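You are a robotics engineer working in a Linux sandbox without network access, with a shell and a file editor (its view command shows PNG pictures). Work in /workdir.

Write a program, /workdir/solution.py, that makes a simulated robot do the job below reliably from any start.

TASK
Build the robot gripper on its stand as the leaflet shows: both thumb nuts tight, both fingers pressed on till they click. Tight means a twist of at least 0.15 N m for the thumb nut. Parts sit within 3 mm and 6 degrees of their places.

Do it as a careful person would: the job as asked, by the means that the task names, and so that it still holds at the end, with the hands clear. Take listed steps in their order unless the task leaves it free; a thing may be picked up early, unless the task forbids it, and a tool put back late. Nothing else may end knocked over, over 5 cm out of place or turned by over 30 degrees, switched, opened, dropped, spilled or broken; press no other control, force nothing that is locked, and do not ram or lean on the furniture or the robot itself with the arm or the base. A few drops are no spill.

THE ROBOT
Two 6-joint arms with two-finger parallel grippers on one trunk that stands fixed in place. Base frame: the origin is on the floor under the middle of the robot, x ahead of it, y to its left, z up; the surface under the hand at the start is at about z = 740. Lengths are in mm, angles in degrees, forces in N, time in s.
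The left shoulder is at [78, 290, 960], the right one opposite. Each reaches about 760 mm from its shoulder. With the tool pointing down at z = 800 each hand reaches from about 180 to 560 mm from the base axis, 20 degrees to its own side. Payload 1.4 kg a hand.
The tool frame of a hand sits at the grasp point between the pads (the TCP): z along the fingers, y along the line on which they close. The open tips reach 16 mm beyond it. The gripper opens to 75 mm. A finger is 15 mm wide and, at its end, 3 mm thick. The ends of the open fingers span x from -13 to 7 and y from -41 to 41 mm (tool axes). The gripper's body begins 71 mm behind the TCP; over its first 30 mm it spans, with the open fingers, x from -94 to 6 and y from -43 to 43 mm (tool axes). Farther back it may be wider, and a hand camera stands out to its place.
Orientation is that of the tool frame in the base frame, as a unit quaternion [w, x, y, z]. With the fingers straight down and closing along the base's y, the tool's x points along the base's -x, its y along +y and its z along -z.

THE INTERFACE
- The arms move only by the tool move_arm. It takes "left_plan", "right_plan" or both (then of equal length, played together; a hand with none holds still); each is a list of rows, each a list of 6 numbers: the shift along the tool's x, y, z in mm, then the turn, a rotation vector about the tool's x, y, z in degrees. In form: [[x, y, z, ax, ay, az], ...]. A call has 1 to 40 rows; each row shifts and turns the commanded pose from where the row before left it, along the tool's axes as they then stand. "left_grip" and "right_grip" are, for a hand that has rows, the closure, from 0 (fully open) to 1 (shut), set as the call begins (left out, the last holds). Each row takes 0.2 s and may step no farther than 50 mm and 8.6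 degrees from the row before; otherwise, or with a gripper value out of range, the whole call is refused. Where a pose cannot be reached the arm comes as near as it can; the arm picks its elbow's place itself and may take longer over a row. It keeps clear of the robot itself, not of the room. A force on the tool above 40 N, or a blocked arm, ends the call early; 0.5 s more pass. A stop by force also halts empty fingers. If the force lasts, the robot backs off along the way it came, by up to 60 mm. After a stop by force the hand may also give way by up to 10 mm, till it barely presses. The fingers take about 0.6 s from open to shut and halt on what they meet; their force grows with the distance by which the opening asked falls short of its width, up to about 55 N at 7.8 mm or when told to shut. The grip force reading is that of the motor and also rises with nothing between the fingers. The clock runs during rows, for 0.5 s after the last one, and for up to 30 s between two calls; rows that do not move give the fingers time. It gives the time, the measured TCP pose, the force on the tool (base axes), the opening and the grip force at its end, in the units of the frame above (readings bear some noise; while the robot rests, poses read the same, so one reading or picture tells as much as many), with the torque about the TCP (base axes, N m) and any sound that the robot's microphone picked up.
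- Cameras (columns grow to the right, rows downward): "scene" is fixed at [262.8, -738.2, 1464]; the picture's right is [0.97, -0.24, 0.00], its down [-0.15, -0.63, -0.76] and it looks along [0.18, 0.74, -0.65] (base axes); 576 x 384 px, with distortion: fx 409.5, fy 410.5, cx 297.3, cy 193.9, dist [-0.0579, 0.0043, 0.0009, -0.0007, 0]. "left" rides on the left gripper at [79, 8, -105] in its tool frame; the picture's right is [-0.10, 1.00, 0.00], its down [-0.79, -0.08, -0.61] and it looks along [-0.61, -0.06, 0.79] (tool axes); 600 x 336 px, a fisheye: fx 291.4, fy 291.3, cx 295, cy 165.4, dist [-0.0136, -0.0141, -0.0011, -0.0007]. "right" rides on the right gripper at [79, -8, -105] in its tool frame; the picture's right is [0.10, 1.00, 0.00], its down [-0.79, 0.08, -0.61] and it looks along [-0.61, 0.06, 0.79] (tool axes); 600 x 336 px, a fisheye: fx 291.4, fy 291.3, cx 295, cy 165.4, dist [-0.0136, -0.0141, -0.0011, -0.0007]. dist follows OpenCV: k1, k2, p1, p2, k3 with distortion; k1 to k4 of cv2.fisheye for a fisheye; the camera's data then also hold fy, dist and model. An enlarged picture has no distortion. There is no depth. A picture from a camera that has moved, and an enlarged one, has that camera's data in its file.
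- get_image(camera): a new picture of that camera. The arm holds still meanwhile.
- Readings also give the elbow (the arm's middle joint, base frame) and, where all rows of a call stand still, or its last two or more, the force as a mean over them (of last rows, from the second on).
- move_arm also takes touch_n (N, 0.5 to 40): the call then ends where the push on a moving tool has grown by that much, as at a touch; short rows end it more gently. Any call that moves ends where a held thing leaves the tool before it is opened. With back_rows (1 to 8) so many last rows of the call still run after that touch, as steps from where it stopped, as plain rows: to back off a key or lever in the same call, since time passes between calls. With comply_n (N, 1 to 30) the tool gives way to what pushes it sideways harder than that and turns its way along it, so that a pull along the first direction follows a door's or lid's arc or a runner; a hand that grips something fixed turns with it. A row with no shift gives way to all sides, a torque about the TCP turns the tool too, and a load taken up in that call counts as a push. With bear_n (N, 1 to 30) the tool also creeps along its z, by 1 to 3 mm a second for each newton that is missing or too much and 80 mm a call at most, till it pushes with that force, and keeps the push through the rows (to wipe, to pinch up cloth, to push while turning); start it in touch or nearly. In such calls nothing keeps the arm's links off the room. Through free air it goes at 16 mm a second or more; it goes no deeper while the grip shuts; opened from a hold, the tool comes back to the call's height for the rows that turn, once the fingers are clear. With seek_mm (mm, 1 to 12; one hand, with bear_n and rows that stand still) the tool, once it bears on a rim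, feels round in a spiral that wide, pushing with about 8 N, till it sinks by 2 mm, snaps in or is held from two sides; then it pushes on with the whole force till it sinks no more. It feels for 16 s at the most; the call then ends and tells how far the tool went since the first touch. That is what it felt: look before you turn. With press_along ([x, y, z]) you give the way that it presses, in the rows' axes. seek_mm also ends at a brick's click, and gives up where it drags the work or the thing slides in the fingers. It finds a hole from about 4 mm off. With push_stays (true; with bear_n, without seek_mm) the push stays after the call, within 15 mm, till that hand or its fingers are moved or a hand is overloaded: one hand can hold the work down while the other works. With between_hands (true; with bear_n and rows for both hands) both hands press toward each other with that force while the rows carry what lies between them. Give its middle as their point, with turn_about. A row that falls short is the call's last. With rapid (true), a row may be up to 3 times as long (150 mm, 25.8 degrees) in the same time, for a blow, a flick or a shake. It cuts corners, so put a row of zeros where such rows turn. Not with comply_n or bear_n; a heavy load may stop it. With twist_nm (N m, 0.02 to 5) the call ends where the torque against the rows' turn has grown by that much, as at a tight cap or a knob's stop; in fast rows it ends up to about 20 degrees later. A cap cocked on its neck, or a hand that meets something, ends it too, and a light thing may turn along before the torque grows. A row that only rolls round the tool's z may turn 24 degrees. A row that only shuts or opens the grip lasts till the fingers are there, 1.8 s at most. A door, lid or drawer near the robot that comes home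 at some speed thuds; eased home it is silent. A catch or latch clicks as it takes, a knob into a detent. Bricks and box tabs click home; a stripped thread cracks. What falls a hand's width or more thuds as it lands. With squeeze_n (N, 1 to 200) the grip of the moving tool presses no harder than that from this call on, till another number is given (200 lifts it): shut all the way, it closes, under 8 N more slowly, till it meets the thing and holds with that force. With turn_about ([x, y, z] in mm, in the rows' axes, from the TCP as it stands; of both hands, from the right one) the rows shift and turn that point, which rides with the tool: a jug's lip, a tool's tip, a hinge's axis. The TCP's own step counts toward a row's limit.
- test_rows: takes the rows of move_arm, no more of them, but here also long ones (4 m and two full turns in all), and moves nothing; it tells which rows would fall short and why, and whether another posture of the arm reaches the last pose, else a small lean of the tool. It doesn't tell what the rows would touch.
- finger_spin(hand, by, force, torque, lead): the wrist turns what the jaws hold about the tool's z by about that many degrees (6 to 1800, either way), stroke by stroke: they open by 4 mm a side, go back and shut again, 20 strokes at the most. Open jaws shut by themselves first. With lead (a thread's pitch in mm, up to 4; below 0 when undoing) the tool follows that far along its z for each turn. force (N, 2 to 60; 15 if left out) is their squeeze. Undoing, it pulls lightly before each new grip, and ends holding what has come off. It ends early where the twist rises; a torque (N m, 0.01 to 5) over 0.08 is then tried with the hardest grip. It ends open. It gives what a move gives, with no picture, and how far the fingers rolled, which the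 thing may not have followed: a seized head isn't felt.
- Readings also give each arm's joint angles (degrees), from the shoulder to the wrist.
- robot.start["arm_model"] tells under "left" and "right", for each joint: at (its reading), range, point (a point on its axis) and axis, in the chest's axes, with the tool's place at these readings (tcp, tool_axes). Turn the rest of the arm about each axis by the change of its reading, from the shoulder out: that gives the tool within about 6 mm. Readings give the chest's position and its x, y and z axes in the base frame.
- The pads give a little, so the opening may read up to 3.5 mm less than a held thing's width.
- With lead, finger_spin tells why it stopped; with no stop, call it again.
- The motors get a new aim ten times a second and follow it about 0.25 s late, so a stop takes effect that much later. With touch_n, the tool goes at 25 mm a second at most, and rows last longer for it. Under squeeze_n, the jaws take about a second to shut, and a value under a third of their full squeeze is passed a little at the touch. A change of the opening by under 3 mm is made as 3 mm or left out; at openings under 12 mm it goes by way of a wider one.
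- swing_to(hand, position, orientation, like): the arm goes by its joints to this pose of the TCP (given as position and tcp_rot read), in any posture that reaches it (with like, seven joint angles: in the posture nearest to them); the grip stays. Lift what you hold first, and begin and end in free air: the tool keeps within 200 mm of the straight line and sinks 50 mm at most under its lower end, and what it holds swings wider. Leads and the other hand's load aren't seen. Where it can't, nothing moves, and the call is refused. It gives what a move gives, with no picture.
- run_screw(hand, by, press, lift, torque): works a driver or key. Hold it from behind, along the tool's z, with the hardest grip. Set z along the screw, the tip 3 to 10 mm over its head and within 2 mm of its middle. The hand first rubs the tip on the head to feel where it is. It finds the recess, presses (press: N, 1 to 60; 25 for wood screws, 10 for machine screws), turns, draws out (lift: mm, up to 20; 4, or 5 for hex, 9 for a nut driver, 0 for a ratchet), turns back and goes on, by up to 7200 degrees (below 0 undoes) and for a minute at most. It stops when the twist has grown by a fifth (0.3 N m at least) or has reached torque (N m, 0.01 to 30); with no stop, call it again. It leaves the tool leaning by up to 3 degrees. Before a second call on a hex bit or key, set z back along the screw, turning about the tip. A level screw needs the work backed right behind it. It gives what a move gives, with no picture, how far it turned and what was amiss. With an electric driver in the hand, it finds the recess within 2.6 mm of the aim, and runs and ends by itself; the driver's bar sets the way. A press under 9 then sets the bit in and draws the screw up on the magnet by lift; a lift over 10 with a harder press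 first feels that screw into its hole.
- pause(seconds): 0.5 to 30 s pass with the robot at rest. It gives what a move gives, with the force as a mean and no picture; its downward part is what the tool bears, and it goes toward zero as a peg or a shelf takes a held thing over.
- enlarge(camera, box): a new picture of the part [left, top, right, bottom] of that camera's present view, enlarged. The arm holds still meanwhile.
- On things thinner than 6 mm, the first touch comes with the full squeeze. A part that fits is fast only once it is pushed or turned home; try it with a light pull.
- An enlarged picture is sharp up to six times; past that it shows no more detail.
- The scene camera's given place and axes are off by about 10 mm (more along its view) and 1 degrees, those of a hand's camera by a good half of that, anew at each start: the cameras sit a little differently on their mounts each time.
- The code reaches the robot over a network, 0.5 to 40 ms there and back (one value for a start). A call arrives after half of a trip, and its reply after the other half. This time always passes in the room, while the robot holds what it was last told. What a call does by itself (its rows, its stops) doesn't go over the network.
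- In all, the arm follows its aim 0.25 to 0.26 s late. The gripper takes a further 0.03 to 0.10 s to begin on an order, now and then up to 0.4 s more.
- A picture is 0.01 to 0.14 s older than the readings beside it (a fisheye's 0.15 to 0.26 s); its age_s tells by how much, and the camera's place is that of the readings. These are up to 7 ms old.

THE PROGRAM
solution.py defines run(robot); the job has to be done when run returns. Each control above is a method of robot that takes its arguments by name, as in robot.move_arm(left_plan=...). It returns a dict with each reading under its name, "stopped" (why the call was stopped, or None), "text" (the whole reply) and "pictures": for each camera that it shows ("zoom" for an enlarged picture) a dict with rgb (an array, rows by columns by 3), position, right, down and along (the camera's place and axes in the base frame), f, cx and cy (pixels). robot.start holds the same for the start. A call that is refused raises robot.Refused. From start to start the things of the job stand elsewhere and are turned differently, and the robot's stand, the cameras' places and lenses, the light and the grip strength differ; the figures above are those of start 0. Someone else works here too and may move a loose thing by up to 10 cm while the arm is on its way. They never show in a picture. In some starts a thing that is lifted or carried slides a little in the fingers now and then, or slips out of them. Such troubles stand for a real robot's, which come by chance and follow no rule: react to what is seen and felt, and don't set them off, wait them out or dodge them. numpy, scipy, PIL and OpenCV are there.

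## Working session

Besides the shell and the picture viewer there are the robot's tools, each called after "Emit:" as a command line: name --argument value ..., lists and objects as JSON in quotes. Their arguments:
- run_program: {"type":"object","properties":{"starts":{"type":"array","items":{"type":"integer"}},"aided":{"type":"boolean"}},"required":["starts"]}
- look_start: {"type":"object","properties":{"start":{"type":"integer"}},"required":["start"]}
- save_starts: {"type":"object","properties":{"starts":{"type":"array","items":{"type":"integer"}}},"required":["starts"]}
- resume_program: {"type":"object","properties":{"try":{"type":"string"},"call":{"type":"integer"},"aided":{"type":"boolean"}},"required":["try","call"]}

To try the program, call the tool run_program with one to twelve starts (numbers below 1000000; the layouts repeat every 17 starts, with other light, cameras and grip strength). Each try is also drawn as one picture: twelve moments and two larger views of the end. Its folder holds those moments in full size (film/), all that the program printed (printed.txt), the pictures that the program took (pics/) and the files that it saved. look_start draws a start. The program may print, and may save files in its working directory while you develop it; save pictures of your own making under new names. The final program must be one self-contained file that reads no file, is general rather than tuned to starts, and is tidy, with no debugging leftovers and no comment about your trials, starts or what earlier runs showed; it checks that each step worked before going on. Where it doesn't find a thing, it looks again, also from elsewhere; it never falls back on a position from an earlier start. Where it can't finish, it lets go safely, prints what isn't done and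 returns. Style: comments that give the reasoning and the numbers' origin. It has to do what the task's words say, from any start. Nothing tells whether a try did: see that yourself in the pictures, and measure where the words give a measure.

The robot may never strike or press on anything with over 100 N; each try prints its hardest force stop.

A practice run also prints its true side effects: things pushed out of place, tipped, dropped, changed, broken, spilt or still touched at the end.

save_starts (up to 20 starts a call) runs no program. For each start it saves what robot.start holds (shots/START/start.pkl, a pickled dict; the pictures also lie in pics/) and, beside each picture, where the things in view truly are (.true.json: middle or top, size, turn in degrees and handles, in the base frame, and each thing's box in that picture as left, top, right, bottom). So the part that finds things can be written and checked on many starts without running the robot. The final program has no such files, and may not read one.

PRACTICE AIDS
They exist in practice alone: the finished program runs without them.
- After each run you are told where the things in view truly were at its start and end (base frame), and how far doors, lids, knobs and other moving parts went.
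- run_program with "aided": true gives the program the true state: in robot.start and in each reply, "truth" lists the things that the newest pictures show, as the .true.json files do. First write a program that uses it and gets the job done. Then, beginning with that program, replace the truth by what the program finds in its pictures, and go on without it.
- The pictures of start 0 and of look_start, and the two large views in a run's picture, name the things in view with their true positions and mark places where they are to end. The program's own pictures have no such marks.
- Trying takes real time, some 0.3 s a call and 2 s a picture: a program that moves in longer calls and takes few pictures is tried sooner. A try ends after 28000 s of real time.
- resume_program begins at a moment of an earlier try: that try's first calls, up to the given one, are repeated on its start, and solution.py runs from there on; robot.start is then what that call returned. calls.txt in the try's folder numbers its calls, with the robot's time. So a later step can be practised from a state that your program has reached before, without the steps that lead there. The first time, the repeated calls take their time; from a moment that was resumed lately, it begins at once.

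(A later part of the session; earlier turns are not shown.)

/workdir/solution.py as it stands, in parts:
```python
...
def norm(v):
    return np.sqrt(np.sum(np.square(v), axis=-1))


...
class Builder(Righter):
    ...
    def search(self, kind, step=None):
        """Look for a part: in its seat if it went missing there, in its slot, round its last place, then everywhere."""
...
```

```bash
cd /workdir; cmp solution.py runs/062_start256/solution.py && echo same; python - <<'E'
import numpy as np, cv2, glob, re, json
# true end places as reported (stand, pads, racks, camera, mast)
R={256:((415,-95),[(416,-73),(414,-117)],[(432,-111),(398,-78)],(357,-95)),257:((465,55),[(467,77),(463,33)],[(481,38),(447,72)],(407,54)),
258:((465,-45),[(466,-24),(463,-67)],[(482,-62),(448,-29)],(407,-45)),259:((465,-45),[(465,-23),(464,-67)],[(481,-61),(447,-28)],(407,-45)),
261:((465,105),[(466,126),(464,84)],[(482,89),(447,121)],(407,105)),263:((415,-45),[(415,-23),(413,-66)],[(431,-61),(397,-29)],(358,-45)),
267:((415,-95),[(416,-73),(414,-118)],[(432,-113),(398,-78)],(357,-95)),269:((465,55),[(466,76),(464,33)],[(482,38),(447,71)],(407,55)),
270:((515,-45),[(515,-23),(514,-67)],[(532,-62),(498,-28)],(457,-45)),271:((465,-45),[(467,-23),(464,-68)],[(482,-63),(448,-28)],(407,-45))}
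for k,(s,p,r,c) in R.items():
    s=np.array(s); d=lambda a,b:np.linalg.norm(np.array(a)-s-b)
    print(k,'pads %.1f %.1f racks %.1f %.1f camera %.1f'%(d(p[0],[.5,22]),d(p[1],[-.5,-22]),d(r[0],[17.5,-16.5]),d(r[1],[-17.5,16.5]),d(c,[-58,0])))
ims=[]
for k in R:
    f=sorted(glob.glob('runs/062_start%d/pics/*_zoom.png'%k),key=lambda f:int(re.search(r'(\d+)_zoom',f).group(1)))[-1]
    im=cv2.resize(cv2.imread(f),(340,340),interpolation=cv2.INTER_AREA); im=(255*(im/255.)**0.75).astype(np.uint8); cv2.putText(im,str(k),(5,22),0,0.8,(0,0,255),2); ims.append(im)
cv2.imwrite('tmp/m.png',np.vstack([np.hstack(ims[:5]),np.hstack(ims[5:])]))
E
```

```text
same
256 pads 0.5 0.5 racks 0.7 0.7 camera 0.0
257 pads 1.5 1.5 racks 1.6 0.7 camera 1.0
258 pads 1.1 1.5 racks 0.7 0.7 camera 0.0
259 pads 0.5 0.5 racks 1.6 0.7 camera 0.0
261 pads 1.1 1.1 racks 0.7 0.7 camera 0.0
263 pads 0.5 1.8 racks 1.6 0.7 camera 1.0
267 pads 0.5 1.1 racks 1.6 0.7 camera 0.0
269 pads 1.1 0.5 racks 0.7 0.7 camera 0.0
270 pads 0.5 0.5 racks 0.7 0.7 camera 0.0
271 pads 1.5 1.1 racks 1.6 0.7 camera 0.0
```

View /workdir/tmp/m.png

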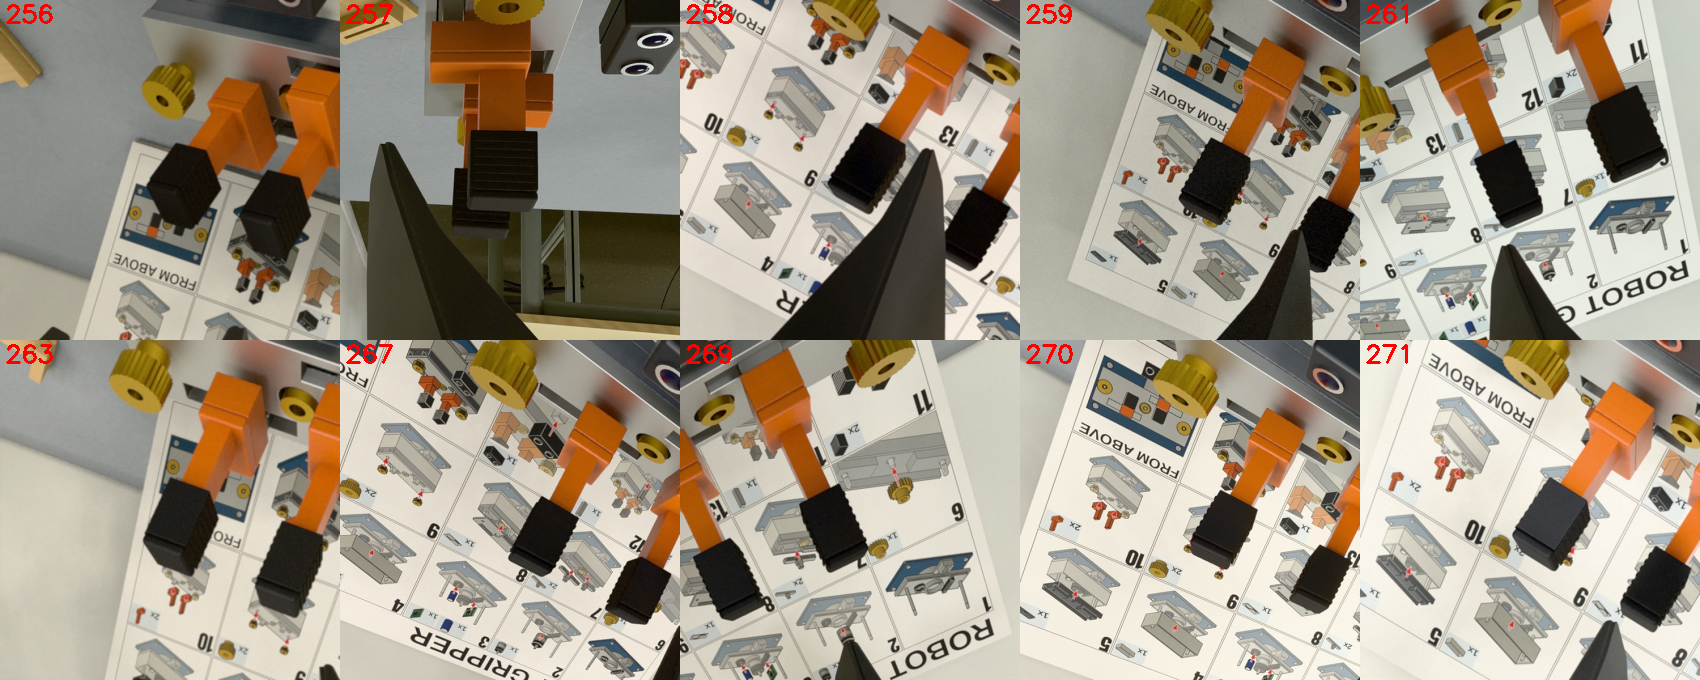

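View /workdir/runs/062_start257/film.png

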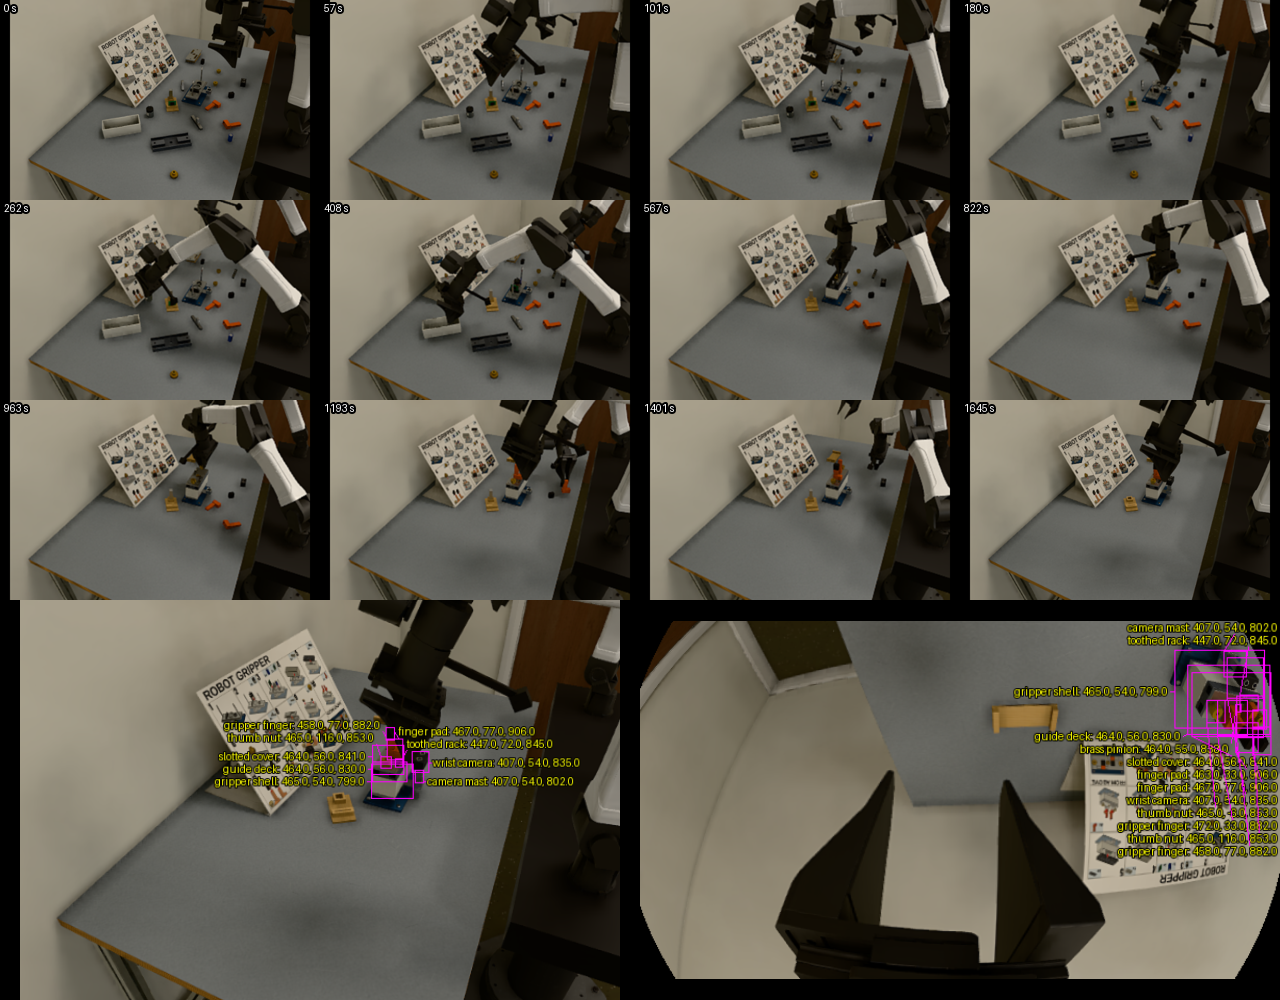

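```bash
cd /workdir; cmp solution.py tmp/sol_062.py && echo same; ls; ls -d */*062* */062* 2>/dev/null | head -20
```

```text
same
dev
k
pics
runs
shots
solution.py
src
start0
tmp
runs/062_start256
runs/062_start256
runs/062_start257
runs/062_start257
runs/062_start258
runs/062_start258
runs/062_start259
runs/062_start259
runs/062_start261
runs/062_start261
runs/062_start263
runs/062_start263
runs/062_start267
runs/062_start267
runs/062_start269
runs/062_start269
runs/062_start270
runs/062_start270
runs/062_start271
runs/062_start271
```

```bash
cd /workdir; find . -name printed.txt -newer tmp/sol_062.py | sort | head -20; grep -n "print(" solution.py | head -40
```

```text
./runs/062_start256/printed.txt
./runs/062_start257/printed.txt
./runs/062_start258/printed.txt
./runs/062_start259/printed.txt
./runs/062_start261/printed.txt
./runs/062_start263/printed.txt
./runs/062_start267/printed.txt
./runs/062_start269/printed.txt
./runs/062_start270/printed.txt
./runs/062_start271/printed.txt
3162:        print("Stopped:", halt)
3166:        print("Not done: " + ", ".join(left) if left else "The gripper is built.")
```

```bash
cd /workdir; for d in runs/062_start*; do echo "== $d: $(wc -l < $d/calls.txt) calls"; cat $d/printed.txt | tail -8; done; ls runs/062_start257; head -5 runs/062_start257/calls.txt | cut -c1-300
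```

```text
== runs/062_start256: 1034 calls
The gripper is built.
== runs/062_start257: 1221 calls
The gripper is built.
== runs/062_start258: 991 calls
The gripper is built.
== runs/062_start259: 1008 calls
The gripper is built.
== runs/062_start261: 1199 calls
The gripper is built.
== runs/062_start263: 1029 calls
The gripper is built.
== runs/062_start267: 1088 calls
The gripper is built.
== runs/062_start269: 1000 calls
The gripper is built.
== runs/062_start270: 1020 calls
The gripper is built.
== runs/062_start271: 981 calls
The gripper is built.
calls.txt
film
film.png
pics
printed.txt
solution.py
1 0.8 s swing_to
2 1.5 s swing_to
3 3.6 s move_arm
4 3.6 s enlarge
5 4.9 s enlarge
```

```bash
cd /workdir; grep -il -E "thud|slip|left the tool|leaves" runs/062_start*/calls.txt; for d in runs/062_start*; do echo "== $d"; grep -i -E "thud|slip|left the|leaves|drop|fell" $d/calls.txt | cut -c1-220 | head; done; sed -n 3090,3170p solution.py
```

```text
== runs/062_start256
== runs/062_start257
== runs/062_start258
== runs/062_start259
== runs/062_start261
== runs/062_start263
== runs/062_start267
== runs/062_start269
== runs/062_start270
== runs/062_start271
        except Stuck:
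            self.let_go()

    def fasten(self, step):
        for attempt in range(4):
            try:
                return self.tighten(step)
            except (Halt, self.robot.Refused):
                if attempt == 3:
                    raise
                self.recover()

    def set_aside(self):
        """Take loose parts away from the stand while they can still be reached. One that had to be looked
        for anew gets its turn in the next round."""
        for _ in range(3):
            things = self.walled_in()
            for thing in things:
                self.move_aside(thing)
            if not things:
                return

    def build(self):
        for arm in self.arms:
            arm.find_aim()
        self.find_all()
        self.set_aside()
        for step in STEPS:
            self.bring(step.kind, step)
            if step.thread:
                self.fasten(step)
            self.done.append(step)
        self.final_check()

    def final_check(self):
        """Right the fingers in turn, till both are found in place, since work on one may stir the other."""
        calm, misses = 0, {}
        for step in PAD_STEPS * 4:
            if calm < 2:
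                try:
                    self.recover()
                    misses[step] = self.pad_miss(self.watch_with_both(self.placed[step], 15), step)
                    calm += 1
                    if not self.near_enough(misses[step]):
                        calm, misses[step] = 0, self.right_finger(step)
                except (Halt, self.robot.Refused):
                    calm = 0
        self.done = [step for step in self.done if norm(misses.get(step, np.zeros(2))) < 3]

    def let_go(self):
        """Put a part that is still in hand on the table."""
        for arm in self.arms:
            for _ in range(3):
                try:
                    self.recover()
                    if arm.held:
                        self.leg(arm.held[0], None)
                except (Halt, self.robot.Refused):
                    continue

    def withdraw(self):
        """Leave everything standing, with both hands empty and far from it."""
        self.let_go()
        for arm in self.arms + self.arms[:1]:
            self.park(arm)


def run(robot):
    builder = Builder(robot)
    try:
        builder.build()
    except (Halt, robot.Refused) as halt:
        print("Stopped:", halt)
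    finally:
        builder.withdraw()
        left = [step.kind.name for step in STEPS if step not in builder.done]
        print("Not done: " + ", ".join(left) if left else "The gripper is built.")
```

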